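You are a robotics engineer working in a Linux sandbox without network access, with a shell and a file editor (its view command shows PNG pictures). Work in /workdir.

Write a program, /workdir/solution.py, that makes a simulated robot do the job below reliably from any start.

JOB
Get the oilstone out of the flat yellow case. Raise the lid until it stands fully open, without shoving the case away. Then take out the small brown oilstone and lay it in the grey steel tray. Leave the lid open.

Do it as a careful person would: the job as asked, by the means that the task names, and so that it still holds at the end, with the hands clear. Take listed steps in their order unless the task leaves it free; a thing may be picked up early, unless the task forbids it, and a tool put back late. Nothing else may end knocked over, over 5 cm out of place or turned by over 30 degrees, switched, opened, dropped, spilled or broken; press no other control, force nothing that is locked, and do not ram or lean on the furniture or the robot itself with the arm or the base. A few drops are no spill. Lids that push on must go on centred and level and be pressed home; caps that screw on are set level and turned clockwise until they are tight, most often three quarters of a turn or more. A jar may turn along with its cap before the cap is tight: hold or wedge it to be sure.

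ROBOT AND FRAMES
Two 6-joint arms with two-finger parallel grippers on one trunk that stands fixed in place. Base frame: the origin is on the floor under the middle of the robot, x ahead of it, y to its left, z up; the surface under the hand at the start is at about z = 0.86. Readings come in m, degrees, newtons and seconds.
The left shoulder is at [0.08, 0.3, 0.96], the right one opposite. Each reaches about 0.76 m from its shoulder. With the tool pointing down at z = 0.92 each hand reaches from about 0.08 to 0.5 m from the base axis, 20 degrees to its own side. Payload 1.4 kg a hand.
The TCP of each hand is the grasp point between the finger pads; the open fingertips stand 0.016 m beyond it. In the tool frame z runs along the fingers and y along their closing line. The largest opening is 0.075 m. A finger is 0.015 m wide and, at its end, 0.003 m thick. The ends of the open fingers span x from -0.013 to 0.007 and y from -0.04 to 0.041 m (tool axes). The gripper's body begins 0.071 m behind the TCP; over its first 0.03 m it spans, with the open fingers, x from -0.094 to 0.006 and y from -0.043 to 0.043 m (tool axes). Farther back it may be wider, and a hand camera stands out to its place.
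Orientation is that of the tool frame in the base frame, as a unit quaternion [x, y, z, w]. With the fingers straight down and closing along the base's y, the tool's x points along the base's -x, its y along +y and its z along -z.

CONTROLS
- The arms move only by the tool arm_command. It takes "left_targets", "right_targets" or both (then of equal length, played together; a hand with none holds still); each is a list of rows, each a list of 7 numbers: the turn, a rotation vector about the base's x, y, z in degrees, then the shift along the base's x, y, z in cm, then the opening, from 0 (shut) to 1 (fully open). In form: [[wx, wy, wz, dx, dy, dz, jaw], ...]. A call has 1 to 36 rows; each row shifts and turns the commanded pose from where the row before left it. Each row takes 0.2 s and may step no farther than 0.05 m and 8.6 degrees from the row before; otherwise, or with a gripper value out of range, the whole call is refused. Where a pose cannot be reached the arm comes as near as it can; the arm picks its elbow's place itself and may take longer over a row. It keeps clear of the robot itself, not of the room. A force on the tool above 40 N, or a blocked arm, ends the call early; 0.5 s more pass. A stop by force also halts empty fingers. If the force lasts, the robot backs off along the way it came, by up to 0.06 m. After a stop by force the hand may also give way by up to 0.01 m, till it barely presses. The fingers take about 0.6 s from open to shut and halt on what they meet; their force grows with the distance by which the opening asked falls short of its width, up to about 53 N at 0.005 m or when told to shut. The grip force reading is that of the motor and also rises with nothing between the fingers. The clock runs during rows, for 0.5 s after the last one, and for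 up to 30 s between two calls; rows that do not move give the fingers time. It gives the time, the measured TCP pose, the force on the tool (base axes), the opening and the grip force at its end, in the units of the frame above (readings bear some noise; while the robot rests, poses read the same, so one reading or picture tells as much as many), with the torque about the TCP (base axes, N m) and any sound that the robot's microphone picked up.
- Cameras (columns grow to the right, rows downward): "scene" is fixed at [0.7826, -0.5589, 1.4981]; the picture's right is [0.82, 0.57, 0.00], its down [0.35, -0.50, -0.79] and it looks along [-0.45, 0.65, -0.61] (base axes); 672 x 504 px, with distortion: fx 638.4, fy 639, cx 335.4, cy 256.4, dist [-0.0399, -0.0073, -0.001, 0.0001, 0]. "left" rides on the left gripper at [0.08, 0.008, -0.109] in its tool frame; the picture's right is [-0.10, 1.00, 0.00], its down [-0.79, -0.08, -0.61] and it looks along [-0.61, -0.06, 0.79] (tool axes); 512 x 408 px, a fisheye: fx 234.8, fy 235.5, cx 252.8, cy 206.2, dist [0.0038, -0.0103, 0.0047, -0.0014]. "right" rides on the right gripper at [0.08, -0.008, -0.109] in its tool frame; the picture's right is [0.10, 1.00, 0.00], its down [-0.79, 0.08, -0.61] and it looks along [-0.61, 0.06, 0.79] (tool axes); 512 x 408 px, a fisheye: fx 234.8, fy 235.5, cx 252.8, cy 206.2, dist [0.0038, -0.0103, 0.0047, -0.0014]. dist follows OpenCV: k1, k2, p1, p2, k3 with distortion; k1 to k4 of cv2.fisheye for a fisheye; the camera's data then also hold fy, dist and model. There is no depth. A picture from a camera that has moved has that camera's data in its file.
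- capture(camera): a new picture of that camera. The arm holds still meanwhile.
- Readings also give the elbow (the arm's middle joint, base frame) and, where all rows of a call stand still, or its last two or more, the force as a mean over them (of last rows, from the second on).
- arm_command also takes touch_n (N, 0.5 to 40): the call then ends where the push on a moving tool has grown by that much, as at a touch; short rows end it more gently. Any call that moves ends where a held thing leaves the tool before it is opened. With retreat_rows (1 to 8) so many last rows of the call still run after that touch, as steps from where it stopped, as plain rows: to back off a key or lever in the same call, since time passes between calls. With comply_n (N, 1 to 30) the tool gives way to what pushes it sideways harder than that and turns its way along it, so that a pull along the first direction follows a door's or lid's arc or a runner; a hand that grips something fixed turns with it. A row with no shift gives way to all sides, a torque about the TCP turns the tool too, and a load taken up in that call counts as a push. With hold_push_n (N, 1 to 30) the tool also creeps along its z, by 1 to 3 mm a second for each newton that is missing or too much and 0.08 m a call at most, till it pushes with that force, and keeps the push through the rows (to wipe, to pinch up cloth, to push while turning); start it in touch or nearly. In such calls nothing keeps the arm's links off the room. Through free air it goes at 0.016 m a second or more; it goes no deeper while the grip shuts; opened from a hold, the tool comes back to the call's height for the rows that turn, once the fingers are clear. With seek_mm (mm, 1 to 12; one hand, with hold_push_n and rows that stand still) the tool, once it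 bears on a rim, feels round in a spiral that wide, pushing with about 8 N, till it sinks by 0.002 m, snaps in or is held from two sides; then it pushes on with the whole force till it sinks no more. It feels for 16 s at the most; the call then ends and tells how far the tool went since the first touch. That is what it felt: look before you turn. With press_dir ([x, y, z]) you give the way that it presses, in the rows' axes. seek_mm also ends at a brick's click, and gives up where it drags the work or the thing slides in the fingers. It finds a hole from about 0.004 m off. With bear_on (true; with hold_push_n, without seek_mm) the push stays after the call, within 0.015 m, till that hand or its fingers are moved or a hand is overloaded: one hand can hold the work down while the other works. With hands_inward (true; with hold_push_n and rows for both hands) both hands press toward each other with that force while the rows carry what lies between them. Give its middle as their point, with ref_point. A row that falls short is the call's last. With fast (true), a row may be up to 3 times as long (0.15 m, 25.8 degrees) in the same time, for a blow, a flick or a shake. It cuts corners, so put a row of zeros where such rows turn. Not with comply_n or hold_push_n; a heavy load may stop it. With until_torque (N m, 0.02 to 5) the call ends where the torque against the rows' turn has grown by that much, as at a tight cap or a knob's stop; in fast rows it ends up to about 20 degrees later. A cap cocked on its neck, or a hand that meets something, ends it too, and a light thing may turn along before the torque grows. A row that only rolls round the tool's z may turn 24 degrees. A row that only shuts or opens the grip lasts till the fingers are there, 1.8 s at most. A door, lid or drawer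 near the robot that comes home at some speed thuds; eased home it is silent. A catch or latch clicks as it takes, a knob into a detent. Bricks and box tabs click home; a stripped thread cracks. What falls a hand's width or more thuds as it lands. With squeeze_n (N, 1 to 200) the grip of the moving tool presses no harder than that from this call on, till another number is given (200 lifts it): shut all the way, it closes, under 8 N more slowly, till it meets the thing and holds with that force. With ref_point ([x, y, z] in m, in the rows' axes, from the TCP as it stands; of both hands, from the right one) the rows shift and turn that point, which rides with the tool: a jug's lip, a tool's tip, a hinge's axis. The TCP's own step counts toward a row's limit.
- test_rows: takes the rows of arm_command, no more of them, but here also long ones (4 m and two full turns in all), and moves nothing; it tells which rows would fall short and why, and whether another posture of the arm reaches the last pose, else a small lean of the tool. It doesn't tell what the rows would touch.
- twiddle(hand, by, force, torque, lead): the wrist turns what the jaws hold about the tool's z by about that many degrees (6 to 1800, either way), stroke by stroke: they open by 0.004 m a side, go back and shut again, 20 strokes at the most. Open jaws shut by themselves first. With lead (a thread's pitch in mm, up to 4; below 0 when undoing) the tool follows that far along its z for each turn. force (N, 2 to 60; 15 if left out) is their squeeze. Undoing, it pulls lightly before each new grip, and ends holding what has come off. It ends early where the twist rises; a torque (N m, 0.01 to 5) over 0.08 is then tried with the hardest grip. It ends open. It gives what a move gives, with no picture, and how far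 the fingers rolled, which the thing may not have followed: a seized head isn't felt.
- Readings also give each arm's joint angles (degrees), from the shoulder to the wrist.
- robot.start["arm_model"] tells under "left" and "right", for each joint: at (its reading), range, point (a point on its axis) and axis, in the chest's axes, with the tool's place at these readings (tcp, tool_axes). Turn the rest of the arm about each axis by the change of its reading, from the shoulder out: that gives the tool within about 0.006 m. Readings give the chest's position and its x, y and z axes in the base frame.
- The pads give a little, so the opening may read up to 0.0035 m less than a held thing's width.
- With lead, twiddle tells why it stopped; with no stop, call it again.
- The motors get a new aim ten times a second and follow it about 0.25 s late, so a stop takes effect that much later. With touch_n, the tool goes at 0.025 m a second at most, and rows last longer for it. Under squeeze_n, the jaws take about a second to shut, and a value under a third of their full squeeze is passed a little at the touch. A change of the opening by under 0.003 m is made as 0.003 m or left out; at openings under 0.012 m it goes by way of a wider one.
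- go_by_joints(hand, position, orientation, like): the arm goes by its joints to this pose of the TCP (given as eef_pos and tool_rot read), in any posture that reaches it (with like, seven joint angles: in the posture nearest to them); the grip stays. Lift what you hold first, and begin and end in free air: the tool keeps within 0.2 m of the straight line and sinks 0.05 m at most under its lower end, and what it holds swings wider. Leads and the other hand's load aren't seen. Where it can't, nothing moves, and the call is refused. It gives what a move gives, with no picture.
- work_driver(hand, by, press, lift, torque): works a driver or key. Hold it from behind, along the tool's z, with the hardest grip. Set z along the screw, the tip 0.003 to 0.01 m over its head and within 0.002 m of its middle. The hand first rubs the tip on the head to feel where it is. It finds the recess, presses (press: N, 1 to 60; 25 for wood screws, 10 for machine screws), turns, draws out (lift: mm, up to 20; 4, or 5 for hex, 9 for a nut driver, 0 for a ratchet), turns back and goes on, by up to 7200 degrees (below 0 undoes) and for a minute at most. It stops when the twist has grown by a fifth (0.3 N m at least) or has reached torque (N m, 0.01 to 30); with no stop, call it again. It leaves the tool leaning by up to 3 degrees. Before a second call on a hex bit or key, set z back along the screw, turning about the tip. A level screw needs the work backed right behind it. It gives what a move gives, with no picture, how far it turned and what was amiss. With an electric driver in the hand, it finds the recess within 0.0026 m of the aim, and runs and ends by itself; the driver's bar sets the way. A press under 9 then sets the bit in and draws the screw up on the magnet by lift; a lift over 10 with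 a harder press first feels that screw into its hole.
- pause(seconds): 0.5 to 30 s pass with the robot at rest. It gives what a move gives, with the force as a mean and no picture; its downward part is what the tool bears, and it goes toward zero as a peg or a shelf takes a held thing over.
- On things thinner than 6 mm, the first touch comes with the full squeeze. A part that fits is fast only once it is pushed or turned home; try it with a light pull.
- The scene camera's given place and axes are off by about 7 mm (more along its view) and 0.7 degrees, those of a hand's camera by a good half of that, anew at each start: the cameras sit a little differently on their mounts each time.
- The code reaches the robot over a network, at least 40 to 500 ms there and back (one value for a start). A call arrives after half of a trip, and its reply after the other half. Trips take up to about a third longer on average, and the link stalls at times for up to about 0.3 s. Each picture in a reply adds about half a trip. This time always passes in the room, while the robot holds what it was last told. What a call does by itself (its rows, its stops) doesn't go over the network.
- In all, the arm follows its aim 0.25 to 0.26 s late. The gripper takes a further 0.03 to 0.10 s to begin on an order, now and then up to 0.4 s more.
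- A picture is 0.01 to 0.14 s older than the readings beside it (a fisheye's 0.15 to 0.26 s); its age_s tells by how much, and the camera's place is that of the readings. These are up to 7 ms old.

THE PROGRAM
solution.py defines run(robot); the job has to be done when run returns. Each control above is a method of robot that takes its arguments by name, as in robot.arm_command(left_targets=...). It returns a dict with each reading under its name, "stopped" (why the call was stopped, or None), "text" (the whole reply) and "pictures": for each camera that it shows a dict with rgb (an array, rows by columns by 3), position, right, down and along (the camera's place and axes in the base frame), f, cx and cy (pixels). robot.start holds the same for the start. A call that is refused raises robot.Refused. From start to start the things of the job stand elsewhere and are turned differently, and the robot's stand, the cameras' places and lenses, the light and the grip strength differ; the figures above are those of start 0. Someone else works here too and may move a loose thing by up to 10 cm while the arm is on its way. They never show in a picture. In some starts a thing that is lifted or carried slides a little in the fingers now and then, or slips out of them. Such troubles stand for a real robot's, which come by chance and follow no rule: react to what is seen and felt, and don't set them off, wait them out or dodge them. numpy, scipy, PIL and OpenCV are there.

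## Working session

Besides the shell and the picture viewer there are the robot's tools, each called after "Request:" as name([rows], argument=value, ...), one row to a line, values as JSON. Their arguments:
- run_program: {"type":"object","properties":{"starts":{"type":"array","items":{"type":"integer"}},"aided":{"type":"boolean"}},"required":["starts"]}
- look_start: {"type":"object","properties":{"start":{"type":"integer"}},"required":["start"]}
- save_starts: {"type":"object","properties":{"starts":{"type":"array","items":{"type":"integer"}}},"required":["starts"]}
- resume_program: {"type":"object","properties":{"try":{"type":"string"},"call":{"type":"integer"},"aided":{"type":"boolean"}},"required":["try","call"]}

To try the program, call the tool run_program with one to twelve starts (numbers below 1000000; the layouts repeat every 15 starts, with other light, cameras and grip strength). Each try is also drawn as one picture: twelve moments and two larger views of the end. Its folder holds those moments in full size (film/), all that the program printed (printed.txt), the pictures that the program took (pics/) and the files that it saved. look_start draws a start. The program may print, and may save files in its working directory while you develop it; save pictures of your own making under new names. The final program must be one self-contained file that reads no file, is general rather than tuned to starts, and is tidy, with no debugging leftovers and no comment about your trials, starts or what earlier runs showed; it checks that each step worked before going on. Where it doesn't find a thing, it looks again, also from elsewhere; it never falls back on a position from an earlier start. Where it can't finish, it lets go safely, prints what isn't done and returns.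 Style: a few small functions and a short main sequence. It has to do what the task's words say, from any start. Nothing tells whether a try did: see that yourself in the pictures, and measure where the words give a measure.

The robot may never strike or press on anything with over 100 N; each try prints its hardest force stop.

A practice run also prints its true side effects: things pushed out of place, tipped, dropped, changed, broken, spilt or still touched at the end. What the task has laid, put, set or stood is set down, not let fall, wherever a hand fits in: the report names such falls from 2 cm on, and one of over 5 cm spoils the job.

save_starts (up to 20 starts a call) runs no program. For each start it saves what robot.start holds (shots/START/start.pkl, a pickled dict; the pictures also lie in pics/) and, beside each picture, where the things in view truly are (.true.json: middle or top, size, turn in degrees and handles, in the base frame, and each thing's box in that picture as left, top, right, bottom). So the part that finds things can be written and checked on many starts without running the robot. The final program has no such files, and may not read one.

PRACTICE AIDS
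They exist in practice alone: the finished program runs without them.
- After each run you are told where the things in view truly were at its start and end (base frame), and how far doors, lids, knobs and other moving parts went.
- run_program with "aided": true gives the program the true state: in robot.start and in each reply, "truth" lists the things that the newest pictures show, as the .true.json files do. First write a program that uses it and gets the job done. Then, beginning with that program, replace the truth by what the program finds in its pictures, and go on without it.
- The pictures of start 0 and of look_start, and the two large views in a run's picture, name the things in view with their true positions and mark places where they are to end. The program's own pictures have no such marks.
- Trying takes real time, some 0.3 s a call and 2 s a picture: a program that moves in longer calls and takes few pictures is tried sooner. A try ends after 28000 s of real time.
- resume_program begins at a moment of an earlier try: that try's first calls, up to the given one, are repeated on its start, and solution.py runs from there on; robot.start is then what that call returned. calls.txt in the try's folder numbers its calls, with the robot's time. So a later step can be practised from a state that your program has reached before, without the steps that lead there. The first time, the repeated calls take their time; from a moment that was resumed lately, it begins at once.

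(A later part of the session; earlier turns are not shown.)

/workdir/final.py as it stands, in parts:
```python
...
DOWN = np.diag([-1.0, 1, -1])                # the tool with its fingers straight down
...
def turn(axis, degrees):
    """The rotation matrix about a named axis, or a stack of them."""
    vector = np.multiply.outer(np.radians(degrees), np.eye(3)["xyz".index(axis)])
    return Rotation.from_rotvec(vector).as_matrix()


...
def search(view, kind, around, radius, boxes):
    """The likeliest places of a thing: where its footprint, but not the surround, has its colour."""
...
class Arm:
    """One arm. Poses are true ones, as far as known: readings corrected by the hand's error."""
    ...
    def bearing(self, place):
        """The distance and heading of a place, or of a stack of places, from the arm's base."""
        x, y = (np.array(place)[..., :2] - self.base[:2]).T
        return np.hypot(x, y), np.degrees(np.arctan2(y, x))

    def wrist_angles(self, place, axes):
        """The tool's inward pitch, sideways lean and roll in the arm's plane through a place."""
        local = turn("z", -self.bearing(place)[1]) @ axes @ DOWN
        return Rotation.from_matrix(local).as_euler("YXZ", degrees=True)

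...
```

```bash
cd /workdir && cat src/f_job.py src/z_dev.py src/y_drop.py; cat ed.py summ.py lg.sh rel.py show.py maps.py ev2.py plantest.py
```

```text
# ---------------------------------------------------------------- the job

def lid_arc(case, angle):
    """Where the lifting fingertip goes: under the lip at first, later under the lid itself."""
    radius = np.interp(angle, (35, 65), (0.1255, 0.11))
    return carried(lid_frame(case._replace(angle=angle)), np.array([-radius, 0, 0]))[0]


def raise_lid(shop):
    """Slide the lower finger's pad under the lip and carry the lid over on it."""
    case = shop.things["case"]
    arm = shop.nearest_arm(case)
    roll = 90 if arm.bearing(case[1:3])[1] > case.yaw else -90
    fingertip = np.array([0, np.sign(roll) * JAW / 2, FINGERTIP])

    def under_lip():
        axes = tool(shop.things["case"].yaw, 62, roll)
        return lid_arc(shop.things["case"], shop.things["case"].angle - 6) - axes @ fingertip, axes

    arm.jaw, back = JAW, turn("z", case.yaw) @ [-0.03, 0, 0]
    shop.close_in(arm, "case", under_lip, back + 0.07 * UP)
    if arm.settle(shop.close_in(arm, "case", under_lip, back)) < 0.008:
        case = shop.things["case"]
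        for _ in range(30):
            tip = carried(arm.pose, fingertip)[0]
            x, _, z = (tip - lid_frame(case)[0]) @ turn("z", case.yaw)
            angle = np.degrees(np.arctan2(z, -x))
            if angle > LID_OPEN - 4 or arm.lag() > 0.06:
                break
            arm.nudge(lid_arc(case, min(angle + (5 if angle < 20 else 10), LID_OPEN - 1)) - tip)
        shop.things["case"] = case._replace(angle=angle)
    arm.nudge(back)


def open_case(shop):
    """Take one step toward an open lid; returns whether it stands fully open."""
    case = shop.find("case")
    if case.angle > LID_OPEN - 6:
        shop.things["case"] = case._replace(angle=LID_OPEN)
        return True
    raise_lid(shop)
    return False


def way_from_walls(shop):
    """The sideways shift of the hand that centres a finger between the stone and a near wall."""
    stone = frame(shop.things["stone"])
    sides = np.array([carried(stone, block((-0.02, 0.02), [y], [0])) for y in (-0.0125, 0.0125)])
    gaps = np.minimum(clearance(sides, shop.boxes), 0.028)
    return stone[1][:, 1] * (gaps[1] - gaps[0]) / 2


def drag_clear(arm, pose, way):
    """Slide the stone away from a wall, with the shut fingertips pressing on its top."""
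    way, top = way / np.linalg.norm(way), shifted(pose, 0.018 * UP)
    arm.grip(0)
    arm.settle(shifted(top, 0.022 * UP))
    arm.settle(shifted(top, 0.005 * UP))
    arm.nudge(-0.016 * UP, pace=0.003)
    for _ in range(6):
        if (arm.pose[0] - top[0]) @ way < 0.024:
            arm.nudge(0.012 * way, pace=0.003)
    arm.rise()


def descend(arm, pose):
    """Lower the hand to a pose in stages; if it meets something, lift it again and return False."""
    if all(arm.settle(shifted(pose, height * UP)) < 0.008 for height in (0.04, 0.018, 0)):
        return True
    arm.move(shifted(pose, 0.055 * UP), pace=0.01)
    return False


def pick_up(shop, arm, pitch):
    def grasp():
        hold = holds(shop, arm, [shop.things["stone"]], pitch)[0]
        if hold.cost > TOO_AWKWARD:
            raise Setback("the hand cannot get to the stone")
        return hold.pose

    arm.jaw = GRASP_OPENING
    pose = shop.close_in(arm, "stone", grasp, 0.065 * UP)
    way = way_from_walls(shop)
    if np.linalg.norm(way) > 0.0065:
        drag_clear(arm, pose, way)
        raise Setback("the stone had to be drawn away from a wall first")
    if not any(descend(arm, shifted(pose, way + side * pose[1][:, 1])) for side in (0, 0.005, -0.005)):
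        raise Setback("the fingers met something on their way down to the stone")
    place, axes = grip_pose(pitch)
    arm.load, arm.pitch, shop.laid = [(BODY["stone"] - place) @ axes], pitch, False
    arm.grip(0)
    arm.rise()


def set_down(shop, arm):
    def rest():
        hold = cheapest(shop, arm, destinations(shop), arm.pitch)
        if hold.cost > TOO_AWKWARD:
            raise Setback("there is nowhere to set the stone down")
        shop.things["stone"] = hold.stone
        return hold.pose

    pose = shop.close_in(arm, "tray", rest, 0.07 * UP)
    if any(arm.settle(shifted(pose, height * UP)) > 0.018 for height in (0.03, 0.005)):
        raise Setback("the stone met something on its way down")
    let_go(arm)
    shop.laid = True


def let_go(arm):
    """Lower the stone until something bears it, open the fingers and lift the hand."""
    for _ in range(20):
        height = arm.pose[0][2]
        arm.nudge(-0.012 * UP, pace=0.003)
        if height - arm.pose[0][2] < 0.006:
            break
    arm.load = []
    arm.grip(GRASP_OPENING)
    arm.rise()


def move_stone(shop):
    """Take the stone one stage toward the tray; returns whether it has been laid in the tray."""
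    arm = max(shop.arms, key=lambda arm: len(arm.load))
    if arm.load:
        shop.find("tray")
    else:
        shop.things.setdefault("stone", Thing("stone", *shop.things["case"][1:4]))
        stone = shop.find("stone")
        if shop.laid and not stone.angle and margin(stone, shop.things["tray"]) > -0.004:
            return True
        arm, pitch = choose_grip(shop)
        shop.park(but=arm)
        pick_up(shop, arm, pitch)
    set_down(shop, arm)
    return False


def persist(step, shop, rounds):
    """Repeat a step until it finds its work done."""
    for _ in range(rounds):
        try:
            if step(shop):
                return
        except Setback as setback:
            print(f"Trying again: {setback}.")
    raise Setback(f"{step.__name__} did not succeed")


def run(robot):
    shop = Shop(robot)
    try:
        shop.find("tray")
        persist(open_case, shop, 5)
        persist(move_stone, shop, 20)
        persist(open_case, shop, 3)
        print("Done: the lid stands open and the oilstone lies in the tray.")
    except Setback as setback:
        print(f"Not done: {setback}.")
    shop.park()


# ======== development logging (not part of the final program)
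import pickle, time, traceback
_LOG, _TXT, _T, _ST = [], [], {}, {}
_NAME = {'case': 'yellow electrode case', 'tray': 'arbor tray', 'stone': 'oilstone'}
def _true():
    o = {}
    for k, n in _NAME.items():
        if n in _T:
            t = _T[n]
            o[k] = (k, *t['centre'][:2], t['yaw'] + (90 if k == 'case' else 0), _T.get('electrode case lid', {}).get('now', 0) if k == 'case' else t['tilt'], t['foot_top_z'][0] - .86)
    return o
def _f(t): return '%s(%.3f %.3f %.0f a%.0f r%.3f)' % tuple(t)
def _say(*a): _TXT.append('[%d] ' % _ST.get('n', 0) + ' '.join(map(str, a)))
class _Robot:
    def __init__(s, r): s.r = r; s.start = r.start; s.Refused = r.Refused; s.note(r.start); _ST['n'] = 0
    def note(s, o):
        _ST['n'] = _ST.get('n', 0) + 1
        _T.update({t['name']: t for t in o.get('truth', []) if 'centre' in t}); return o
    def capture(s, **k): return s.note(s.r.capture(**k))
    def arm_command(s, **k):
        o = s.note(s.r.arm_command(**k))
        e = {k: v for k, v in o.items() if k not in s.start and 'allow' not in k and 'mean' not in k}
        if e or o['stopped']: _say('   EXTRA', e, o['stopped'])
        return o
    def __getattr__(s, n): return getattr(s.r, n)
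_sightings = sightings
def sightings(view, last, radius, others, swing=10):
    r = _sightings(view, last, radius, others, swing); kind = last.kind; things = {t.kind: t for t in others}
    tr = _true()
    _LOG.append(dict(picture=view.picture, pivot=view.pivot, doubt=view.doubt.copy(), error=view.error.copy(), covered=view._covered, kind=kind, things={k: tuple(t) for k, t in things.items()}, last=tuple(last), swing=swing, radius=radius, true=tr, call=_ST['n'], result=[(s.quality, tuple(s.thing), s.error) for s in r]))
    _say('see#%d' % (len(_LOG) - 1), 'wide' if radius > .3 else '', _f(r[0].thing) if r else None, 'true', _f(tr[kind]) if kind in tr else None, 'err', np.round(r[0].error * [1000, 1, 1], 1) if r else '', [round(float(s.quality), 2) for s in r[:5]])
    return r
_vinit = View.__init__
def _vi(self, picture, pivot, doubt, error=(0, 0, 0), covered=()):
    _vinit(self, picture, pivot, doubt, error, covered); self._covered = covered
View.__init__ = _vi
_send = Arm.send
def _s(self, rows):
    try: _send(self, rows)
    finally:
        tr = _true()
        _say('  ', self.side[0], len(rows), 'pose', np.round(self.pose[0] - [0, 0, .86], 3), np.round(self.wrist_angles(*self.pose)), 'lag', np.round(1000 * (self.reading[0] - self.order[0])), 'slack %.1f open %.4f' % (self.slack(corrected(self.order, self.error)), self.opening), *[_f(tr[k]) for k in ('case', 'stone') if k in tr])
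Arm.send = _s
def _wrap(name):
    f = globals()[name]
    def g(*a, **k):
        _say('>>', name, *[x.side if isinstance(x, Arm) else x for x in a if isinstance(x, (Arm, int, float, str))]); t = time.time()
        try: return f(*a, **k)
        except Setback as e: _say('!! Setback', name, e); raise
    g.__name__ = name
    globals()[name] = g
for _n in ('raise_lid', 'pick_up', 'set_down', 'let_go', 'choose_grip', 'drag_clear'):
    if _n in globals(): _wrap(_n)
_run = run
def run(robot):
    np.set_printoptions(suppress=True, linewidth=200)
    try: _run(_Robot(robot))
    except Exception: print(traceback.format_exc()[-900:])
    finally:
        open('log.txt', 'w').write('\n'.join(_TXT) + '\n'); pickle.dump(_LOG, open('log.pkl', 'wb'))

# dev: put the stone against a wall first, to practise the drag
_sd = set_down
def set_down(shop, arm, pitch):
    if _ST.get('done'): return _sd(shop, arm, pitch)
    _ST['done'] = 1
    c = shop.things['case']; s = 1 if c.y < -0.175 else -1
    _say('>> DEV shove')
    arm.settle((np.array([c.x + s * 0.025, c.y, BENCH + 0.03]), arm.pose[1]))
    arm.settle((np.array([c.x + s * 0.04, c.y, BENCH + 0.027]), arm.pose[1]))
    arm.load = []; arm.grip(0.031); arm.rise()
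    raise Setback('dev')
def sub(f,*pairs):
    s=open('/workdir/src/'+f).read()
    for a,b in zip(pairs[::2],pairs[1::2]):
        if isinstance(a,tuple):
            i=s.index(a[0]);j=s.index(a[1],i+1) if a[1] else len(s);s=s[:i]+b+s[j:]
        else:
            assert s.count(a)==1,(s.count(a),a);s=s.replace(a,b)
    open('/workdir/src/'+f,'w').write(s)
"""One compact line set per run: grasps, set-downs, lid, worst accepted sightings."""
import sys,re,glob,pickle,numpy as np
def parse(l):
    m=re.search(r'^\[(\d+)\]\s+([lr]) \d+ pose \[(.*?)\] \[(.*?)\] lag \[(.*?)\] slack (\S+) open (\S+)',l)
    if not m: return None
    f=lambda s:np.array(s.replace('a','').replace('r','').split(),float)
    g=lambda k:f(re.search(k+r'\((.*?)\)',l)[1]) if k+'(' in l else np.full(5,np.nan)
    return dict(n=int(m[1]),arm=m[2],p=f(m[3]),w=f(m[4]),lag=f(m[5]),slack=float(m[6]),open=float(m[7]),case=g('case'),stone=g('stone'))
for d in sorted(sum([glob.glob(f'/workdir/runs/{a}') for a in sys.argv[1:]],[]),key=lambda d:(d.split('_start')[0],int(d.split('_start')[1]))):
    out=[];prev=None;first=None;phase='';maxlag={};lidmove=None;grip=None
    for l in open(d+'/log.txt'):
        if '>>' in l:
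            phase=l.split()[2]
            if phase=='choose_grip' and lidmove is None and prev: lidmove=1000*np.hypot(*(prev['case']-first['case'])[:2])
            if phase in('pick_up','drag_clear'): out.append('|'+phase[:4]+' '+''.join(w[0] if w.isalpha() else w for w in l.split()[3:]))
            if phase=='raise_lid': out.append('lid')
        if '!!' in l: out.append('!'+l.split()[0]+' '.join(l.split()[4:])[-24:])
        r=parse(l)
        if not r: continue
        if first is None or np.isnan(first['case'][0]): first=r
        maxlag[phase]=max(maxlag.get(phase,0),np.linalg.norm(r['lag']))
        if prev and prev['arm']==r['arm']:
            if prev['open']>.04 and r['open']<.03 and phase=='pick_up':
                out.append('[%d]off%.0f'%(r['n'],1000*np.hypot(*((r['stone']-prev['stone'])[:2]-(r['p']-prev['p'])[:2]))));grip=r['p'][2]-r['stone'][4]
            if .015<r['open']<.03 and grip and abs(r['p'][2]-r['stone'][4]-grip)>.011: out.append('slid%.0f'%(1000*(r['p'][2]-r['stone'][4]-grip)));grip=None
            if .015<prev['open']<.03 and r['open']>.04: out.append('rel(r%.0f a%.0f)'%(1000*prev['stone'][4],prev['stone'][3]))
        prev=r
    L=pickle.load(open(d+'/log.pkl','rb'));q={};ang=[]
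    for i,e in enumerate(L):
        if e['radius']<.3 and e['swing'] and e['result']:
            q.setdefault(e['kind'][0],[]).append((round(float(e['result'][0][0]),2),i))
            if e['kind']=='case' and e['result'][0][1][4]: ang.append(round(e['result'][0][1][4]))
    print(d.split('/')[-1],' '.join(out),'|| lag lid %.0f'%maxlag.get('raise_lid',0),'case %.0f/%.0f'%(lidmove or 0,1000*np.hypot(*(prev['case']-first['case'])[:2])),ang,' '.join('%s%.2f#%d'%(k,*min(v)) for k,v in q.items()))
#!/bin/bash
# lg.sh run from to : compact log between call numbers
awk -v a=$2 -v b=$3 '{n=substr($1,2)+0} n>=a && n<=b' /workdir/runs/$1/log.txt | sed -E 's/ r-?0.000//g; s/ open 0.07[0-9]*//; s/ a-?0([ )])/\1/g; s/([ (\[-])0\./\1./g; s/  +/ /g; s/ pose//; s/ slack/ s/' | if [ -z "$4" ]; then sed -E '/see#/!s/ case\([^)]*\)//'; else sed -E '/see#/!s/ stone\([^)]*\)//'; fi | cut -c1-170
import sys,re
# rel.py run a b : hand pose, stone, case
for l in open(f'/workdir/runs/{sys.argv[1]}/log.txt'):
    n=int(l[1:l.index(']')])
    if not int(sys.argv[2])<=n<=int(sys.argv[3]):continue
    l=l.strip()
    for a,b in ((r' r-?0.000',''),(r' a-?0([ )])',r'\1'),(r'([ (\[r-])0\.(\d)',r'\1.\2'),(r'  +',' '),(' pose',''),(' slack',' s'),(r' a110',''),(r'\. ',' '),(r'\.\]',']'),(r'\[ ','['),('case','c'),('stone','st'),(' open','')): l=re.sub(a,b,l)
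    print(l)
import pickle,sys
from final import *
from vis import tile
def load(run): return pickle.load(open(f'/workdir/runs/{run}/log.pkl','rb'))
def mkview(e): return View(e['picture'],e['pivot'],e['doubt'],e['error'],e['covered'])
def things(e): return {k:Thing(*t) for k,t in e['things'].items()}
def draw(view,thing,error,label='',others={}):
    im=(255*(view.rgb/255)**.7).astype(np.uint8)
    im[np.isnan(view.maps['case'])]//=2
    if thing is not None:
        for q in outline(view,thing,error,obstacles(o for o in others.values() if o.kind!=thing.kind))[1]: cv2.circle(im,tuple(np.round(q).astype(int).tolist()),0,(0,255,255),-1)
    cv2.putText(im,label,(2,im.shape[0]-6),0,.5,(255,255,0));return cv2.resize(im,(512,408))
if __name__=='__main__':
    ims=[]
    for a in sys.argv[1:]:
        if '_' in a: run=a;L=load(a);continue
        e=L[int(a)];q,t,err=e['result'][0] if e['result'] else (0,None,None)
        ims.append(draw(mkview(e),t and Thing(*t),err,f'{run} #{a} q{q:.2f}',things(e)))
    tile(ims,min(3,len(ims)))
from show import *
ims=[]
for a in sys.argv[1:]:
    if '_' in a: run=a;L=load(a);continue
    e=L[int(a)];v=mkview(e);T=things(e)
    r=sightings(v,Thing(*e['last']),e['radius'],T.values(),e['swing'])[0];t=r.thing
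    m=np.dstack([(np.nan_to_num(v.maps[t.kind],nan=.3)*255).astype(np.uint8)]*3)
    w,p,n=outline(v,t,r.error,obstacles(o for o in T.values() if o.kind!=t.kind));off,sh=find_edges(v,t.kind,p,n,3)
    c=np.clip(p.mean(0),[100,100],[412,308]).astype(int) if t.kind=='stone' else np.array([256,204]);h=100 if t.kind=='stone' else 204;s=180/h
    for im in (v.rgb.astype(np.uint8),m):
        im=cv2.resize(im[c[1]-h:c[1]+h,c[0]-h:c[0]+h],(360,360))
        for q,k in zip((p+off[:,None]*n-c+h+.5)*s-.5,sh):
            if np.isfinite(k): cv2.circle(im,tuple(np.round(q).astype(int).tolist()),1,(0,255,0) if k>.2 else (255,0,0),-1)
        cv2.putText(im,'%s #%s %.2f'%(run,a,r.quality),(2,350),0,.5,(255,255,0));ims.append(im)
tile(ims,4)
import os;os.environ['OMP_NUM_THREADS']=os.environ['OPENBLAS_NUM_THREADS']='1'
from show import *
import glob,multiprocessing as mp
cv2.setNumThreads(0)
def good(t,tr,wide): return apart(t,tr)<(.06 if wide else .04) and abs((t.yaw-tr.yaw+90)%180-90)<(15 if wide else 9)
def job(run):
    R=[]
    for i,e in enumerate(load(run)):
        if e['kind'] not in e['true'] or e['kind'][0] not in sys.argv[1]: continue
        v=mkview(e);tr=Thing(*e['true'][e['kind']]);wide=e['radius']>.3
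        F=sightings(v,Thing(*e['last']),e['radius'],things(e).values(),e['swing'])
        if not F: continue
        g=[good(f.thing,tr,wide) for f in F]
        where='' if tr.kind!='stone' else ' bench' if tr.rise<.002 else ' in'
        R.append((e['kind']+where+(' wide' if wide else '' if e['swing'] else ' side'),run,i,g[0],F[0].quality,max([f.quality for f,k in zip(F,g) if apart(f.thing,tr)>.07]+[0]),F[0].thing.angle,(F[0].error[0]-v.error[0])*1000,tr.angle))
    return R
if __name__=='__main__':
    runs=[d.split('/')[-2] for p in sys.argv[2:] for d in sorted(glob.glob(f'/workdir/runs/{p}/log.pkl'))]
    R=sum(mp.Pool().map(job,runs,1),[]);pickle.dump(R,open('ev2.pkl','wb'))
    for k in sorted({r[0] for r in R}):
        A=[r for r in R if r[0]==k];G=sorted([r for r in A if r[3]],key=lambda r:r[4]);B=sorted([r for r in A if not r[3]],key=lambda r:-r[4])
        nm=lambda r:'%s#%d:%.2f'%(r[1][1:].replace('start',''),r[2],r[4])
        print(k,len(A),'q',np.round(np.percentile([r[4] for r in G],[0,5,50]),2),nm(G[0]),'false',np.round(np.percentile([r[5] for r in A],[90,100]),2),'drise %.1f+-%.1f'%(np.mean([r[7] for r in G]),np.std([r[7] for r in G])),'wrong',len(B),*map(nm,B[:4]),'lean' if 'stone' in k else '',*[nm(r) for r in G if 'stone' in k and bool(r[6])!=(10<r[8]%90<80)][:4])
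import time,sys
from final import *
LAY={0:((.52,-.15),(.526,.172,-171)),1:((.52,-.15),(.546,.112,136)),2:((.52,-.15),(.498,.182,159)),3:((.47,-.2),(.536,.03,111)),4:((.52,-.15),(.481,.214,-18)),5:((.47,-.15),(.513,.06,-16)),6:((.52,-.25),(.494,0,96)),7:((.57,-.2),(.63,.16,-144)),8:((.52,-.15),(.539,.17,159)),9:((.47,-.25),(.53,.076,122)),10:((.52,-.2),(.574,.124,54)),11:((.52,-.25),(.521,.162,-107)),12:((.52,-.2),(.531,.03,69)),13:((.47,-.15),(.512,.113,-93)),14:((.52,-.25),(.523,.118,-8))}
class R: start={f'{s}_{k}':v for s,y in(('left',.3),('right',-.3)) for k,v in (('eef_pos',[.4,y,1.]),('tool_rot',[0,1,0,0]),('opening',.075))}
class V:
    maps={'wood':np.ones((9,9),np.float32)}
    def project(s,p): return p[...,:2]*0+4
def mk(k,d=(0,0)):
    c,t=LAY[k];shop=Shop(R);shop.overviews=[V()]
    shop.things=dict(case=Thing('case',*c,0,110),tray=Thing('tray',*t),stone=Thing('stone',c[0]+d[0],c[1]+d[1],90,0,.003));return shop
if __name__=='__main__':
  for k in LAY:
    shop=mk(k,[float(a) for a in sys.argv[1:3]] or (0,0));t=time.time()
    try: arm,p=choose_grip(shop)
    except Setback as e: print(k,e);continue
    t=time.time()-t
    h=holds(shop,arm,[shop.things['stone']],p)[0];d=cheapest(shop,arm,destinations(shop),p)
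    print(k,arm.side,p,'pick %.1f slack %.1f lean %.0f'%(h.cost,arm.slack(h.pose),np.degrees(np.arcsin(h.pose[1][2,1]))),'place %.1f slack %.1f lean %.0f'%(d.cost,arm.slack(d.pose),np.degrees(np.arcsin(d.pose[1][2,1]))),np.round(d.stone[1:4],3),'margin %.3f'%margin(d.stone,shop.things['tray']),'room %.3f'%clearance(carried(d.pose,hand_points(.048)),shop.boxes),'%.1fs'%t)
```

```bash
cd /workdir && ls runs | tail -14 && ls runs/009_start3 runs/009_start3/film && python summ.py '009*' && cat vis.py && nproc
```

```text
007_start7
008_start7
009_start0
009_start1
009_start10
009_start11
009_start14
009_start2
009_start22
009_start3
009_start4
009_start6
009_start8
009_start9
runs/009_start3:
calls.txt
film
film.png
log.pkl
log.txt
pics
printed.txt
solution.py

runs/009_start3/film:
00_0s.png
01_8s.png
02_16s.png
03_30s.png
04_42s.png
05_56s.png
06_73s.png
07_86s.png
08_96s.png
09_111s.png
10_124s.png
11_135s.png
009_start0 lid |pick r36 [51]off2 rel(r3 a1) |pick l30 [79]off4 rel(r4 a0) || lag lid 14 case 0/0 [106, 107] t0.68#22 c0.65#9 s0.51#21
009_start1 lid |pick r36 [53]off1 rel(r4 a19) || lag lid 13 case 0/0 [107, 107] t0.61#15 c0.63#9 s0.56#12
009_start2 lid |pick r36 [57]off8 slid11 rel(r0 a2) |pick l30 ![74]tone is not where it was |pick l30 ![79]tone is not where it was |pick l30 ![84]tone is not where it was |pick l30 ![89]tone is not where it was |pick l30 [104]off6 ![105] not between the fingers |pick l30 [118]off6 rel(r4 a1) lid || lag lid 15 case 0/0 [106, 87, 108, 108, 111, 107] t0.74#3 c0.61#9 s0.32#35
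009_start3 lid |pick r36 [60]off4 rel(r4 a5) lid || lag lid 13 case 14/17 [109, 91, 107, 107, 109, 108] t0.73#19 c0.63#8 s0.65#13
009_start4 lid |pick r30 [51]off2 slid15 rel(r0 a4) |pick l30 [79]off2 rel(r4 a0) lid || lag lid 14 case 0/0 [110, 79, 107, 106, 108, 110] t0.70#3 c0.65#9 s0.41#22
009_start6 lid |pick r30 [54]off1 slid15 rel(r4 a1) lid || lag lid 16 case 1/1 [106, 96, 107, 109, 106] t0.78#19 c0.35#7 s0.53#14
009_start8 lid |pick r36 [55]off6 rel(r0 a1) |pick l30 [86]off4 ![87] not between the fingers |pick l30 [102]off4 rel(r4 a1) || lag lid 15 case 1/1 [108, 107] t0.67#16 c0.61#9 s0.55#12
009_start9 lid |pick r36 [52]off3 slid20 rel(r4 a4) lid || lag lid 13 case 0/0 [109, 103, 107, 108, 109] t0.78#3 c0.63#9 s0.57#12
009_start10 lid |pick r30 [52]off4 ![53] not between the fingers |pick r30 [71]off5 rel(r0 a2) |pick l36 [102]off1 rel(r4 a1) lid || lag lid 15 case 3/3 [107, 97, 107, 107, 110, 107] t0.64#21 c0.62#9 s0.41#28
009_start11 lid |pick r22 [55]off2 slid11 rel(r0 a1) |pick l30 [87]off3 rel(r4 a1) lid lid lid || lag lid 15 case 0/0 [109, 103, 110, 110, 103, 110, 110, 100, 110, 109] t0.73#20 c0.61#9 s0.43#12
009_start14 lid |pick r36 [60]off1 ![63]tray is not where it was slid15 ![71]omething on its way down rel(r4 a6) || lag lid 15 case 2/3 [109, 105] t0.19#17 c0.63#9 s0.44#12
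009_start22 lid |pick r36 [57]off6 rel(r0 a2) |pick l36 [84]off4 rel(r4 a0) || lag lid 16 case 0/3 [108, 106] t0.61#15 c0.62#8 s0.53#12
import json,numpy as np,cv2
from PIL import Image
def load(f):
    f=f.replace('.png','')
    p=json.load(open(f+'.json'));p={k:(np.array(v,float) if isinstance(v,list) else v) for k,v in p.items()}
    p['rgb']=np.array(Image.open(f+'.png').convert('RGB'));return p
def crop(f,box,s,g=1.0):
    a=np.array(Image.open(f).convert('RGB').crop(box).resize(((box[2]-box[0])*s,(box[3]-box[1])*s),Image.BICUBIC))
    return (255*(a/255.)**g).astype(np.uint8)
def tile(ims,cols,out='/workdir/m0.png'):
    h=max(i.shape[0] for i in ims);w=max(i.shape[1] for i in ims)
    M=np.zeros((h*((len(ims)+cols-1)//cols),w*cols,3),np.uint8)
    for k,i in enumerate(ims):
        if i.ndim==2:i=np.dstack([i]*3)
        M[h*(k//cols):h*(k//cols)+i.shape[0],w*(k%cols):w*(k%cols)+i.shape[1]]=i
    Image.fromarray(M).save(out)
2
```

View /workdir/start0/pics/000_scene.png

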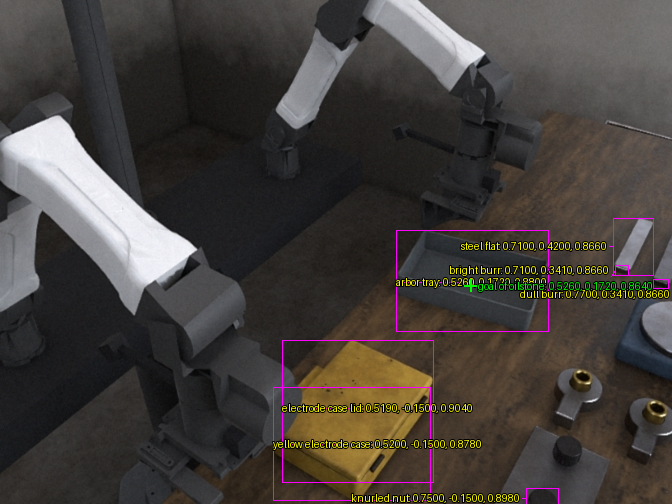

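```bash
cd /workdir && ./lg.sh 009_start3 8 50 c; echo; python rel.py 009_start0 79 100
```

```text
[8] l 14 [.497 .052 .142] [-25. -. -.] lag [-1. 2. 2.] s 6.8 case(.470 -.200 0)
[9] see#3 tray(.536 .026 -67) true tray(.536 .030 111) err [-3.6 4.4 3. ] [.81, .81, .43, .37]
[10] l 14 [.302 .3 .223] [-34. -8. -13.] lag [2. . 3.] s 23.0 case(.470 -.200 0)
[13] see#4 wide case(.478 -.201 -1) true case(.470 -.200 0) err [ .7 -.2 . ] [.67, .66, .42, .0, .0]
[13] see#5 wide case(.480 -.190 2) true case(.470 -.200 0) err [-3.8 1.7 3.1] [.69, .68, .63, .55, .52]
[13] see#6 wide case(.476 -.194 -1) true case(.470 -.200 0) err [ 6.2 -.8 -1.2] [.7, .69, .47, .4, .21]
[14] r 8 [ .418 -.189 .139] [-25. . .] lag [-4. -2. -1.] s 33.0 case(.470 -.200 0)
[15] see#7 case(.477 -.197 -1) true case(.470 -.200 0) err [ 4.5 -.4 -2.4] [.64, .64, .63, .38, .38]
[15] >> raise_lid
[16] r 15 [ .39 -.195 .133] [-60. -16. 81.] lag [ 2. 1. -2.] s 50.8 case(.470 -.200 0)
[17] see#8 case(.481 -.198 0) true case(.470 -.200 0) err [10.2 -.6 -2.5] [.63, .62, .61, .61, .38]
[18] r 4 [ .392 -.197 .067] [-61. -15. 82.] lag [. 1. 2.] s 49.6 case(.470 -.200 0)
[19] see#9 case(.480 -.199 -0) true case(.470 -.200 0) err [11.3 -.6 -1.8] [.63, .63, .63, .34, .3]
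[20] r 5 [ .419 -.201 .06 ] [-61. -14. 82.] lag [-3. -1. -2.] s 46.8 case(.470 -.200 0)
[21] r 1 [ .42 -.2 .062] [-60. -14. 83.] lag [-4. -2. -4.] s 46.9 case(.470 -.200 0)
[22] r 1 [ .42 -.199 .062] [-60. -14. 83.] lag [-5. -3. -6.] s 46.9 case(.470 -.200 0)
[23] r 1 [ .421 -.198 .063] [-60. -14. 83.] lag [-5. -3. -7.] s 46.9 case(.471 -.200 0)
[24] r 2 [ .422 -.198 .07 ] [-59. -14. 83.] lag [ -5. -3. -11.] s 46.9 case(.472 -.200 0)
[25] r 2 [ .422 -.198 .08 ] [-59. -14. 83.] lag [ -5. -3. -12.] s 46.9 case(.472 -.200 0 a2)
[26] r 2 [ .424 -.197 .092] [-59. -14. 83.] lag [ -4. -3. -11.] s 46.9 case(.472 -.200 0 a7)
[27] r 2 [ .425 -.196 .104] [-60. -14. 83.] lag [ -4. -2. -10.] s 46.8 case(.472 -.200 0 a12)
[28] r 2 [ .428 -.197 .114] [-60. -14. 83.] lag [ -3. -1. -10.] s 46.4 case(.472 -.200 0 a16)
[29] r 2 [ .431 -.197 .125] [-59. -14. 82.] lag [ -3. -. -10.] s 46.1 case(.472 -.200 0 a21)
[30] r 4 [ .441 -.198 .144] [-60. -13. 83.] lag [ -3. -. -10.] s 45.3 case(.472 -.200 0 a32)
[31] r 4 [ .457 -.199 .166] [-61. -13. 83.] lag [-3. -1. -3.] s 44.4 case(.472 -.200 0 a43)
[32] r 4 [ .48 -.199 .177] [-62. -12. 83.] lag [-3. -1. 2.] s 43.1 case(.484 -.201 -1 a51)
[33] r 4 [ .504 -.198 .176] [-62. -12. 84.] lag [-1. . -.] s 42.1 case(.484 -.201 -1 a61)
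[34] r 4 [ .52 -.198 .183] [-61. -11. 84.] lag [-2. . -2.] s 41.3 case(.484 -.201 -1 a70)
[35] r 4 [ .539 -.199 .189] [-62. -11. 84.] lag [-1. -. .] s 40.6 case(.484 -.201 -1 a81)
[36] r 4 [ .558 -.198 .187] [-61. -10. 84.] lag [-2. . -.] s 40.0 case(.484 -.201 -1 a90)
[37] r 4 [ .577 -.2 .183] [-61. -10. 85.] lag [-2. -. -.] s 39.4 case(.484 -.201 -1 a107)
[38] r 2 [ .582 -.199 .181] [-61. -10. 85.] lag [-2. -. -1.] s 39.3 case(.484 -.201 -1 a110)
[39] r 6 [ .558 -.199 .178] [-61. -10. 85.] lag [ 4. -1. -3.] s 40.2 case(.484 -.201 -1 a110)
[40] r 16 [ .432 -.208 .141] [-25. -. .] lag [-. 2. 1.] s 33.1 case(.484 -.201 -1 a110)
[41] see#10 case(.496 -.202 -1 a109) true case(.484 -.201 -1 a110) err [ 7.4 -1.9 -3.4] [.79, .79, .79, .79, .69]
[42] r 1 [ .446 -.211 .14 ] [-25. -. .] lag [-. 1. -.] s 29.5 case(.484 -.201 -1 a110)
[43] see#11 case(.495 -.202 -0 a110) true case(.484 -.201 -1 a110) err [ 7.9 -2.2 -2.9] [.8, .8, .31, .24, .15]
[43] see#12 tray(.555 .036 -69) true tray(.536 .030 111) err [ 9.8 -1.2 -3.3] [.81, .8, .34]
[43] see#13 stone(.524 -.218 -89 r0.004) true stone(.509 -.219 -89 r0.004) err [10.8 -1.2 -3.4] [.65, .35, .17, .22]
[43] >> choose_grip
[43] >> pick_up right 36
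[44] r 15 [ .524 -.223 .095] [-14. 34. 80.] lag [-1. 1. 3.] s 13.0 open .0480 case(.484 -.201 -1 a110)
[45] see#14 case(.485 -.192 -2 a110) true case(.484 -.201 -1 a110) err [ 5.1 -.8 -3.6] [.58, .4, .35, .23, .18]
[45] see#15 stone(.509 -.198 -90 r0.004) true stone(.509 -.219 -89 r0.004) err [11.1 -1. -4.2] [.71, .69, .47, .16, .0]
[46] r 2 [ .51 -.205 .096] [-16. 34. 77.] lag [ 1. -1. 4.] s 17.5 open .0480 case(.484 -.201 -1 a110)
[47] see#16 case(.484 -.192 -2 a110) true case(.484 -.201 -1 a110) err [ 4.6 -.7 -3.1] [.59, .58, .35, .1, .19]
[47] see#17 tray(.527 .100 -73) true tray(.536 .030 111) err [ 5.6 .2 -2.6] [.65, .67]
[47] see#18 stone(.508 -.200 -90 r0.004) true stone(.509 -.219 -89 r0.004) err [ 7.8 .3 -2.6] [.73, .69, .5, .2, .15]
[48] r 5 [ .505 -.206 .07 ] [-13. 34. 76.] lag [3. . 7.] s 20.0 open .0480 case(.484 -.201 -1 a110)
[49] r 1 [ .503 -.206 .065] [-13. 35. 76.] lag [2. . 4.] s 20.7 open .0480 case(.484 -.201 -1 a110)
[50] r 1 [ .502 -.206 .064] [-12. 35. 76.] lag [1. . 2.] s 20.2 open .0480 case(.484 -.201 -1 a110)

[79] l 2 [.518 -.005 .023] [-26 15 26] lag [-2 -0 -0] s 27.8 .0246 c(.520 -.150 0) st(.521 .007 178)
[80] l 7 [.517 -.002 .096] [-26 15 26] lag [-3 3 -4] s 9.8 .0246 c(.520 -.150 0) st(.518 .009 178 r.073)
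[80] >> set_down left
[81] l 7 [.522 .159 .085] [-26 12 21] lag [-5 0 -12] s 43.9 .0246 c(.520 -.150 0) st(.523 .164 -171 a2 r.061)
[82] see#22 tray(.528 .163 8) true tray(.526 .172 -171) err [-6.4 .2 3.3] [.68, .68, .48]
[83] l 5 [.523 .162 .068] [-27 11 22] lag [-3 0 -2] s 48.6 .0246 c(.520 -.150 0) st(.524 .169 -171 a2 r.045)
[84] l 2 [.521 .162 .059] [-27 12 21] lag [-4 1 -1] s 50.5 .0246 c(.520 -.150 0) st(.522 .170 -171 a2 r.036)
[85] l 1 [.522 .162 .059] [-27 11 21] lag [-4 0 -0] s 50.9 .0246 c(.520 -.150 0) st(.523 .169 -171 a2 r.036)
[86] l 1 [.521 .162 .056] [-27 11 21] lag [-4 0 -1] s 51.2 .0246 c(.520 -.150 0) st(.522 .169 -171 a2 r.033)
[87] l 5 [.522 .161 .034] [-27 11 22] lag [-3 -0 1] s 56.1 .0246 c(.520 -.150 0) st(.524 .168 -171 a2 r.011)
[88] l 1 [.522 .162 .031] [-27 11 21] lag [-3 -0 -0] s 56.6 .0246 c(.520 -.150 0) st(.523 .169 -171 a2 r.009)
[88] >> let_go left
[89] l 5 [.526 .16 .025] [-28 11 21] lag [0 -2 6] s 59.0 .0246 c(.520 -.150 0) st(.527 .168 -171 a1 r.004)
[90] l 5 [.526 .161 .025] [-29 11 21] lag [1 -1 17] s 61.4 .0246 c(.520 -.150 0) st(.527 .167 -171 r.004)
[91] l 2 [.529 .163 .025] [-30 12 21] lag [4 0 17] s 61.4 .0476 c(.520 -.150 0) st(.532 .161 -170 r.004)
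[92] l 8 [.524 .164 .09 ] [-27 12 21] lag [-2 2 -10] s 42.0 .0476 c(.520 -.150 0) st(.531 .163 -171 r.004)
[93] l 5 [.482 .176 .136] [-25 0 0] lag [2 -1 -4] s 32.7 .0476 c(.520 -.150 0) st(.531 .163 -171 r.004)
[94] see#23 tray(.536 .151 8) true tray(.532 .165 -170) err [-1.8 -.2 3.6] [.78, .78]
[94] see#24 st(.536 .150 7 r.004) true st(.531 .163 -171 r.004) err [-2.1 0 4.1] [.82, .81]
[95] l 10 [.302 .3 .221] [-35 -8 -12] lag [2 -0 1] s 24.6 .0476 c(.520 -.150 0) st(.531 .163 -171 r.004)
[96] r 9 [.467 -.184 .142] [-26 0 0] lag [-3 -0 2] s 33.0 .0476 c(.520 -.150 0) st(.531 .163 -171 r.004)
[97] see#25 c(.525 -.149 2 a107) true c(.520 -.150 0) err [-2.5 -1.2 3.4] [.78, .78, .78, .78, .73]
[98] r 9 [.3 -.299 .222] [-34 8 12] lag [1 1 2] s 23.8 .0476 c(.520 -.150 0) st(.531 .163 -171 r.004)
```

```bash
cd /workdir && python rel.py 009_start14 58 100; echo; python rel.py 009_start1 52 80
```

```text
[58] r 1 [.518 -.234 .031] [-9 36 76] lag [2 1 13] s 23.5 .0479 c(.522 -.250 0) st(.522 -.250 -90 r.004)
[59] r 1 [.518 -.233 .031] [-10 36 76] lag [3 2 16] s 24.3 .0479 c(.522 -.250 0) st(.522 -.250 -90 r.004)
[60] r 2 [.515 -.233 .03 ] [-9 36 75] lag [1 2 16] s 24.3 .0244 c(.523 -.250 0) st(.518 -.250 -91 r.004)
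[61] r 8 [.513 -.235 .102] [-8 35 76] lag [-2 -0 2] s 5.2 .0244 c(.523 -.250 0) st(.516 -.252 -91 a1 r.074)
[61] >> set_down right
[62] r 18 [.496 .099 .089] [-38 -8 -18] lag [-4 -5 -8] s 3.5 .0244 c(.523 -.250 0) st(.484 .082 -154 a1 r.053)
[63] see#17 tray(.546 .047 46) true tray(.523 .118 -8) err [3.2 4.4 -1.2] [.19, .24, .2, .05]
[63] !! Setback set_down the tray is not where it was
[64] r 5 [.448 .041 .128] [-26 -0 -0] lag [-5 -0 -12] s 2.6 .0244 c(.523 -.250 0) st(.438 .022 -136 a14 r.087)
[65] see#18 tray(.527 .125 -12) true tray(.523 .118 -8) err [-3.7 -1.9 .6] [.74, .27, .14]
[65] >> set_down right
[66] r 6 [.499 .122 .093] [-38 -9 -26] lag [-3 -6 -4] s 1.6 .0244 c(.523 -.250 0) st(.487 .107 -159 a8 r.067)
[67] see#19 tray(.522 .133 -11) true tray(.523 .118 -8) err [-6.2 -2.5 -0 ] [.5, .25, .17, .1]
[68] r 7 [.496 .136 .058] [-37 -10 -26] lag [-3 -5 -2] s 2.5 .0244 c(.523 -.250 0) st(.485 .120 -159 a7 r.035)
[69] r 1 [.496 .135 .05 ] [-36 -10 -26] lag [-3 -5 -10] s 3.0 .0244 c(.523 -.250 0) st(.484 .119 -159 a7 r.026)
[70] r 1 [.498 .136 .064] [-37 -10 -26] lag [-2 -4 -1] s 1.8 .0244 c(.523 -.250 0) st(.486 .121 -159 a8 r.040)
[71] r 1 [.494 .132 .039] [-35 -10 -26] lag [-4 -7 -20] s 3.8 .0244 c(.523 -.250 0) st(.481 .116 -159 a6 r.016)
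[71] !! Setback set_down the st met something on its way down
[72] r 4 [.496 .136 .089] [-39 -9 -26] lag [-2 -4 -11] s 2.2 .0244 c(.523 -.250 0) st(.483 .121 -159 a9 r.062)
[73] r 6 [.438 .055 .128] [-24 -0 -0] lag [-1 -1 -12] s 3.3 .0244 c(.523 -.250 0) st(.429 .035 -134 a11 r.104)
[74] see#20 tray(.525 .125 -12) true tray(.523 .118 -8) err [-4 -1.9 .3] [.71, .54, .12]
[74] >> set_down right
[75] r 5 [.495 .121 .099] [-38 -9 -26] lag [-5 -6 2] s 2.0 .0244 c(.523 -.250 0) st(.483 .105 -159 a8 r.073)
[76] see#21 tray(.520 .133 -11) true tray(.523 .118 -8) err [-7.7 -2.4 .4] [.53, .3, .18, .1]
[77] r 7 [.499 .134 .053] [-36 -9 -26] lag [-1 -7 -2] s 1.8 .0244 c(.523 -.250 0) st(.485 .118 -158 a7 r.032)
[78] r 1 [.494 .136 .052] [-35 -9 -26] lag [-2 -5 -6] s 2.1 .0244 c(.523 -.250 0) st(.481 .120 -158 a7 r.031)
[79] r 1 [.495 .134 .052] [-35 -9 -26] lag [-2 -5 -10] s 1.6 .0244 c(.523 -.250 0) st(.481 .119 -158 a7 r.031)
[80] r 1 [.495 .136 .053] [-36 -9 -26] lag [-2 -4 -13] s 3.1 .0244 c(.523 -.250 0) st(.482 .120 -158 a7 r.031)
[81] r 4 [.492 .133 .037] [-34 -9 -26] lag [-5 -5 -8] s 3.2 .0244 c(.523 -.250 0) st(.479 .118 -158 a6 r.017)
[82] r 1 [.496 .136 .04 ] [-35 -9 -26] lag [-2 -3 -0] s 2.8 .0244 c(.523 -.250 0) st(.483 .121 -158 a7 r.020)
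[83] r 2 [.494 .135 .025] [-34 -9 -26] lag [-3 -3 -9] s 5.1 .0244 c(.523 -.250 0) st(.481 .119 -158 a6 r.004)
[84] r 1 [.493 .134 .03 ] [-34 -9 -26] lag [-4 -4 -9] s 4.2 .0244 c(.523 -.250 0) st(.480 .119 -158 a6 r.010)
[84] >> let_go right
[85] r 5 [.494 .134 .024] [-34 -9 -26] lag [-4 -4 -3] s 6.3 .0244 c(.523 -.250 0) st(.480 .119 -158 a6 r.004)
[86] r 2 [.495 .136 .026] [-35 -9 -26] lag [-3 -2 -1] s 6.3 .0476 c(.523 -.250 0) st(.481 .118 -158 r.004)
[87] r 7 [.496 .136 .089] [-39 -9 -26] lag [-2 -2 -11] s 3.5 .0476 c(.523 -.250 0) st(.481 .118 -158 r.004)
[88] r 20 [.3 -.3 .218] [-34 8 12] lag [0 1 -2] s 19.7 .0476 c(.523 -.250 0) st(.481 .118 -158 r.004)
[89] l 10 [.451 .156 .143] [-26 -0 -0] lag [-2 2 3] s 34.9 .0750 c(.523 -.250 0) st(.481 .118 -158 r.004)
[90] see#22 tray(.526 .104 -8) true tray(.523 .118 -8) err [.2 3.2 2.1] [.78, .78, .32]
[90] see#23 st(.483 .104 22 r.004) true st(.481 .118 -158 r.004) err [-0 3.2 2.1] [.78, .41, .35, .33, .24]
[91] l 10 [.304 .3 .222] [-34 -8 -12] lag [4 -0 2] s 22.8 .0750 c(.523 -.250 0) st(.481 .118 -158 r.004)
[92] r 8 [.466 -.256 .142] [-25 0 0] lag [-1 -3 2] s 30.6 .0476 c(.523 -.250 0) st(.481 .118 -158 r.004)
[93] see#24 c(.529 -.250 -4 a105) true c(.523 -.250 0) err [3.4 -1.1 1.3] [.8, .8, .8, .79, .72]
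[94] r 8 [.302 -.299 .223] [-34 8 12] lag [2 1 3] s 22.9 .0476 c(.523 -.250 0) st(.481 .118 -158 r.004)

[52] r 1 [.523 -.143 .028] [-12 34 68] lag [1 -1 -3] s 27.2 .0479 c(.520 -.150 0) st(.520 -.150 -90 r.004)
[53] r 2 [.523 -.143 .027] [-12 34 68] lag [1 -1 -4] s 27.2 .0243 c(.520 -.150 0) st(.521 -.150 -90 a1 r.004)
[54] r 6 [.521 -.143 .099] [-13 34 68] lag [-1 -1 -1] s 10.7 .0243 c(.520 -.150 0) st(.520 -.150 -90 a1 r.076)
[54] >> set_down right
[55] r 18 [.526 .113 .086] [-39 -6 -27] lag [-1 -3 -11] s 3.4 .0243 c(.520 -.150 0) st(.524 .106 -164 a12 r.053)
[56] see#15 tray(.547 .126 -45) true tray(.546 .112 136) err [-6.6 -.5 4 ] [.61, .61, .19, .18]
[57] r 3 [.539 .123 .084] [-40 -11 -43] lag [-2 -3 -13] s 3.5 .0243 c(.520 -.150 0) st(.538 .118 180 a18 r.054)
[58] see#16 tray(.550 .121 -43) true tray(.546 .112 136) err [-13.1 -.4 .7] [.69, .68, .2]
[59] r 14 [.533 .126 .076] [-43 7 37] lag [-1 -3 -21] s 2.5 .0243 c(.520 -.150 0) st(.534 .116 -105 a19 r.054)
[60] see#17 tray(.545 .127 -44) true tray(.546 .112 136) err [-13.1 -.4 1.9] [.77, .77, .13]
[61] r 5 [.527 .136 .052] [-41 7 37] lag [-3 -3 -19] s 3.6 .0243 c(.520 -.150 0) st(.530 .123 -105 a19 r.030)
[62] r 1 [.527 .135 .052] [-41 7 37] lag [-5 -3 -19] s 3.0 .0243 c(.520 -.150 0) st(.530 .123 -105 a19 r.032)
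[63] r 1 [.531 .138 .067] [-42 7 37] lag [-3 -0 -4] s 2.3 .0243 c(.520 -.150 0) st(.533 .126 -105 a20 r.045)
[64] r 2 [.529 .135 .057] [-41 7 37] lag [-4 -2 -6] s 2.6 .0243 c(.520 -.150 0) st(.531 .123 -105 a19 r.038)
[65] r 5 [.532 .136 .036] [-39 7 37] lag [-2 -1 -3] s 1.9 .0243 c(.520 -.150 0) st(.532 .124 -105 a19 r.015)
[66] r 1 [.53 .136 .025] [-39 7 37] lag [-2 -1 -11] s 3.2 .0243 c(.520 -.150 0) st(.532 .124 -105 a18 r.004)
[67] r 1 [.529 .135 .034] [-39 7 37] lag [-2 -2 -7] s 2.6 .0243 c(.520 -.150 0) st(.531 .123 -105 a18 r.014)
[68] r 1 [.529 .135 .033] [-39 7 37] lag [-3 -2 -7] s 2.6 .0243 c(.520 -.150 0) st(.531 .122 -105 a18 r.013)
[68] >> let_go right
[69] r 5 [.531 .138 .024] [-40 7 37] lag [-1 0 -3] s 4.6 .0243 c(.520 -.150 0) st(.533 .125 -104 a19 r.004)
[70] r 5 [.531 .137 .023] [-40 7 37] lag [-1 0 8] s 6.5 .0243 c(.520 -.150 0) st(.533 .125 -105 a19 r.004)
[71] r 2 [.534 .137 .026] [-41 6 37] lag [2 0 10] s 6.5 .0486 c(.520 -.150 0) st(.536 .124 -106 r.004)
[72] r 8 [.534 .137 .102] [-45 7 37] lag [2 -0 2] s 2.1 .0486 c(.520 -.150 0) st(.536 .124 -106 r.004)
[73] r 21 [.301 -.299 .216] [-34 8 12] lag [1 1 -4] s 20.2 .0486 c(.520 -.150 0) st(.536 .124 -106 r.004)
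[74] l 10 [.483 .158 .141] [-26 -0 -0] lag [-0 1 1] s 30.9 .0749 c(.520 -.150 0) st(.536 .124 -106 r.004)
[75] see#18 tray(.548 .105 -44) true tray(.546 .112 136) err [-3 1.2 1.8] [.82, .82, .34]
[75] see#19 st(.540 .117 74 r.004) true st(.536 .124 -106 r.004) err [-3.2 1.5 1.7] [.84, .84]
[76] l 10 [.302 .3 .221] [-34 -8 -13] lag [2 -0 1] s 21.9 .0749 c(.520 -.150 0) st(.536 .124 -106 r.004)
[77] r 10 [.476 -.16 .142] [-26 0 0] lag [0 -0 2] s 28.9 .0486 c(.520 -.150 0) st(.536 .124 -106 r.004)
[78] see#20 c(.527 -.146 1 a107) true c(.520 -.150 0) err [-0 -1.6 2.6] [.8, .8, .8, .79, .75]
[79] r 10 [.304 -.299 .221] [-35 8 12] lag [4 1 1] s 23.5 .0486 c(.520 -.150 0) st(.536 .124 -106 r.004)
```

```bash
cd /workdir && cat > lagstat.py <<'E'
import re,glob,numpy as np
from final import *
def parse(l):
    m=re.search(r'^\[(\d+)\]\s+([lr]) (\d+) pose \[(.*?)\] \[(.*?)\] lag \[(.*?)\] slack (\S+) open (\S+)',l)
    if not m: return None
    f=lambda s:np.array(s.split(),float)
    return dict(n=int(m[1]),arm=m[2],rows=int(m[3]),p=f(m[4]),w=f(m[5]),lag=f(m[6]),slack=float(m[7]),open=float(m[8]))
from plantest import R
A={'l':Arm(R,'left'),'r':Arm(R,'right')}
D=[]
for d in glob.glob('runs/00[789]*'):
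    phase=''
    for l in open(d+'/log.txt'):
        if '>>' in l: phase=l.split()[2]
        r=parse(l)
        if not r or phase=='raise_lid' or r['p'][2]<.04: continue
        a=A[r['arm']];p=r['p']+[0,0,.86]
        axes=turn('z',a.bearing(p)[1])@Rotation.from_euler('YXZ',r['w'],degrees=True).as_matrix()@DOWN
        wrist=p-axes@[.044,0,.1663];pitch=a.wrist_angles(wrist,axes)[0]
        out=a.bearing(wrist)[0]-.02+.074*np.sin(np.radians(pitch));up=wrist[2]-.96+.074*np.cos(np.radians(pitch))
        D.append((np.hypot(out,up)/.5163,a.bearing(p)[0],r['slack'],r['lag'][2],r['rows']))
D=np.array(D)
for c,b in ((0,np.arange(.5,1.01,.05)),(1,np.arange(.3,.75,.04)),(2,[0,2,3,4,6,8,12,20,60])):
    for lo,hi in zip(b,b[1:]):
        m=(D[:,c]>=lo)&(D[:,c]<hi)
        if m.sum(): print(c,'%.2f'%lo,m.sum(),'lag z %.1f +- %.1f'%(D[m,3].mean(),D[m,3].std()),D[m,3].min(),D[m,3].max())
E
python lagstat.py; sed -n 66,72p runs/009_start14/calls.txt | cut -c1-400
```

```text
0 0.65 7 lag z -3.9 +- 0.8 -5.0 -2.0
0 0.70 91 lag z 0.2 +- 1.9 -7.0 3.0
0 0.75 20 lag z -1.6 +- 4.1 -9.0 8.0
0 0.80 66 lag z -2.5 +- 4.7 -15.0 8.0
0 0.85 60 lag z -1.1 +- 5.6 -13.0 8.0
0 0.90 135 lag z -0.1 +- 7.4 -14.0 34.0
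0 0.95 277 lag z -1.7 +- 9.1 -22.0 39.0
1 0.30 26 lag z -5.8 +- 1.2 -7.0 -1.0
1 0.34 5 lag z -2.8 +- 2.7 -8.0 -1.0
1 0.38 29 lag z -0.8 +- 4.3 -11.0 6.0
1 0.42 64 lag z -1.0 +- 4.5 -13.0 7.0
1 0.46 150 lag z -2.4 +- 5.1 -15.0 7.0
1 0.50 147 lag z -0.1 +- 7.4 -16.0 28.0
1 0.54 154 lag z -0.8 +- 10.8 -22.0 39.0
1 0.58 45 lag z -2.4 +- 10.1 -16.0 30.0
1 0.62 8 lag z -11.4 +- 7.7 -21.0 2.0
2 0.00 20 lag z -2.9 +- 6.5 -16.0 7.0
2 2.00 56 lag z -3.3 +- 8.2 -22.0 30.0
2 3.00 66 lag z -2.5 +- 7.9 -19.0 18.0
2 4.00 42 lag z -0.3 +- 5.7 -13.0 18.0
2 6.00 43 lag z 0.5 +- 10.2 -19.0 31.0
2 8.00 91 lag z -1.5 +- 7.9 -18.0 33.0
2 12.00 161 lag z -2.2 +- 6.2 -14.0 30.0
2 20.00 242 lag z -0.3 +- 6.9 -20.0 39.0
66 92.3 s arm_command
67 92.4 s capture
68 95.9 s arm_command
69 96.8 s arm_command
70 97.8 s arm_command
71 98.6 s arm_command
72 100.0 s arm_command
```

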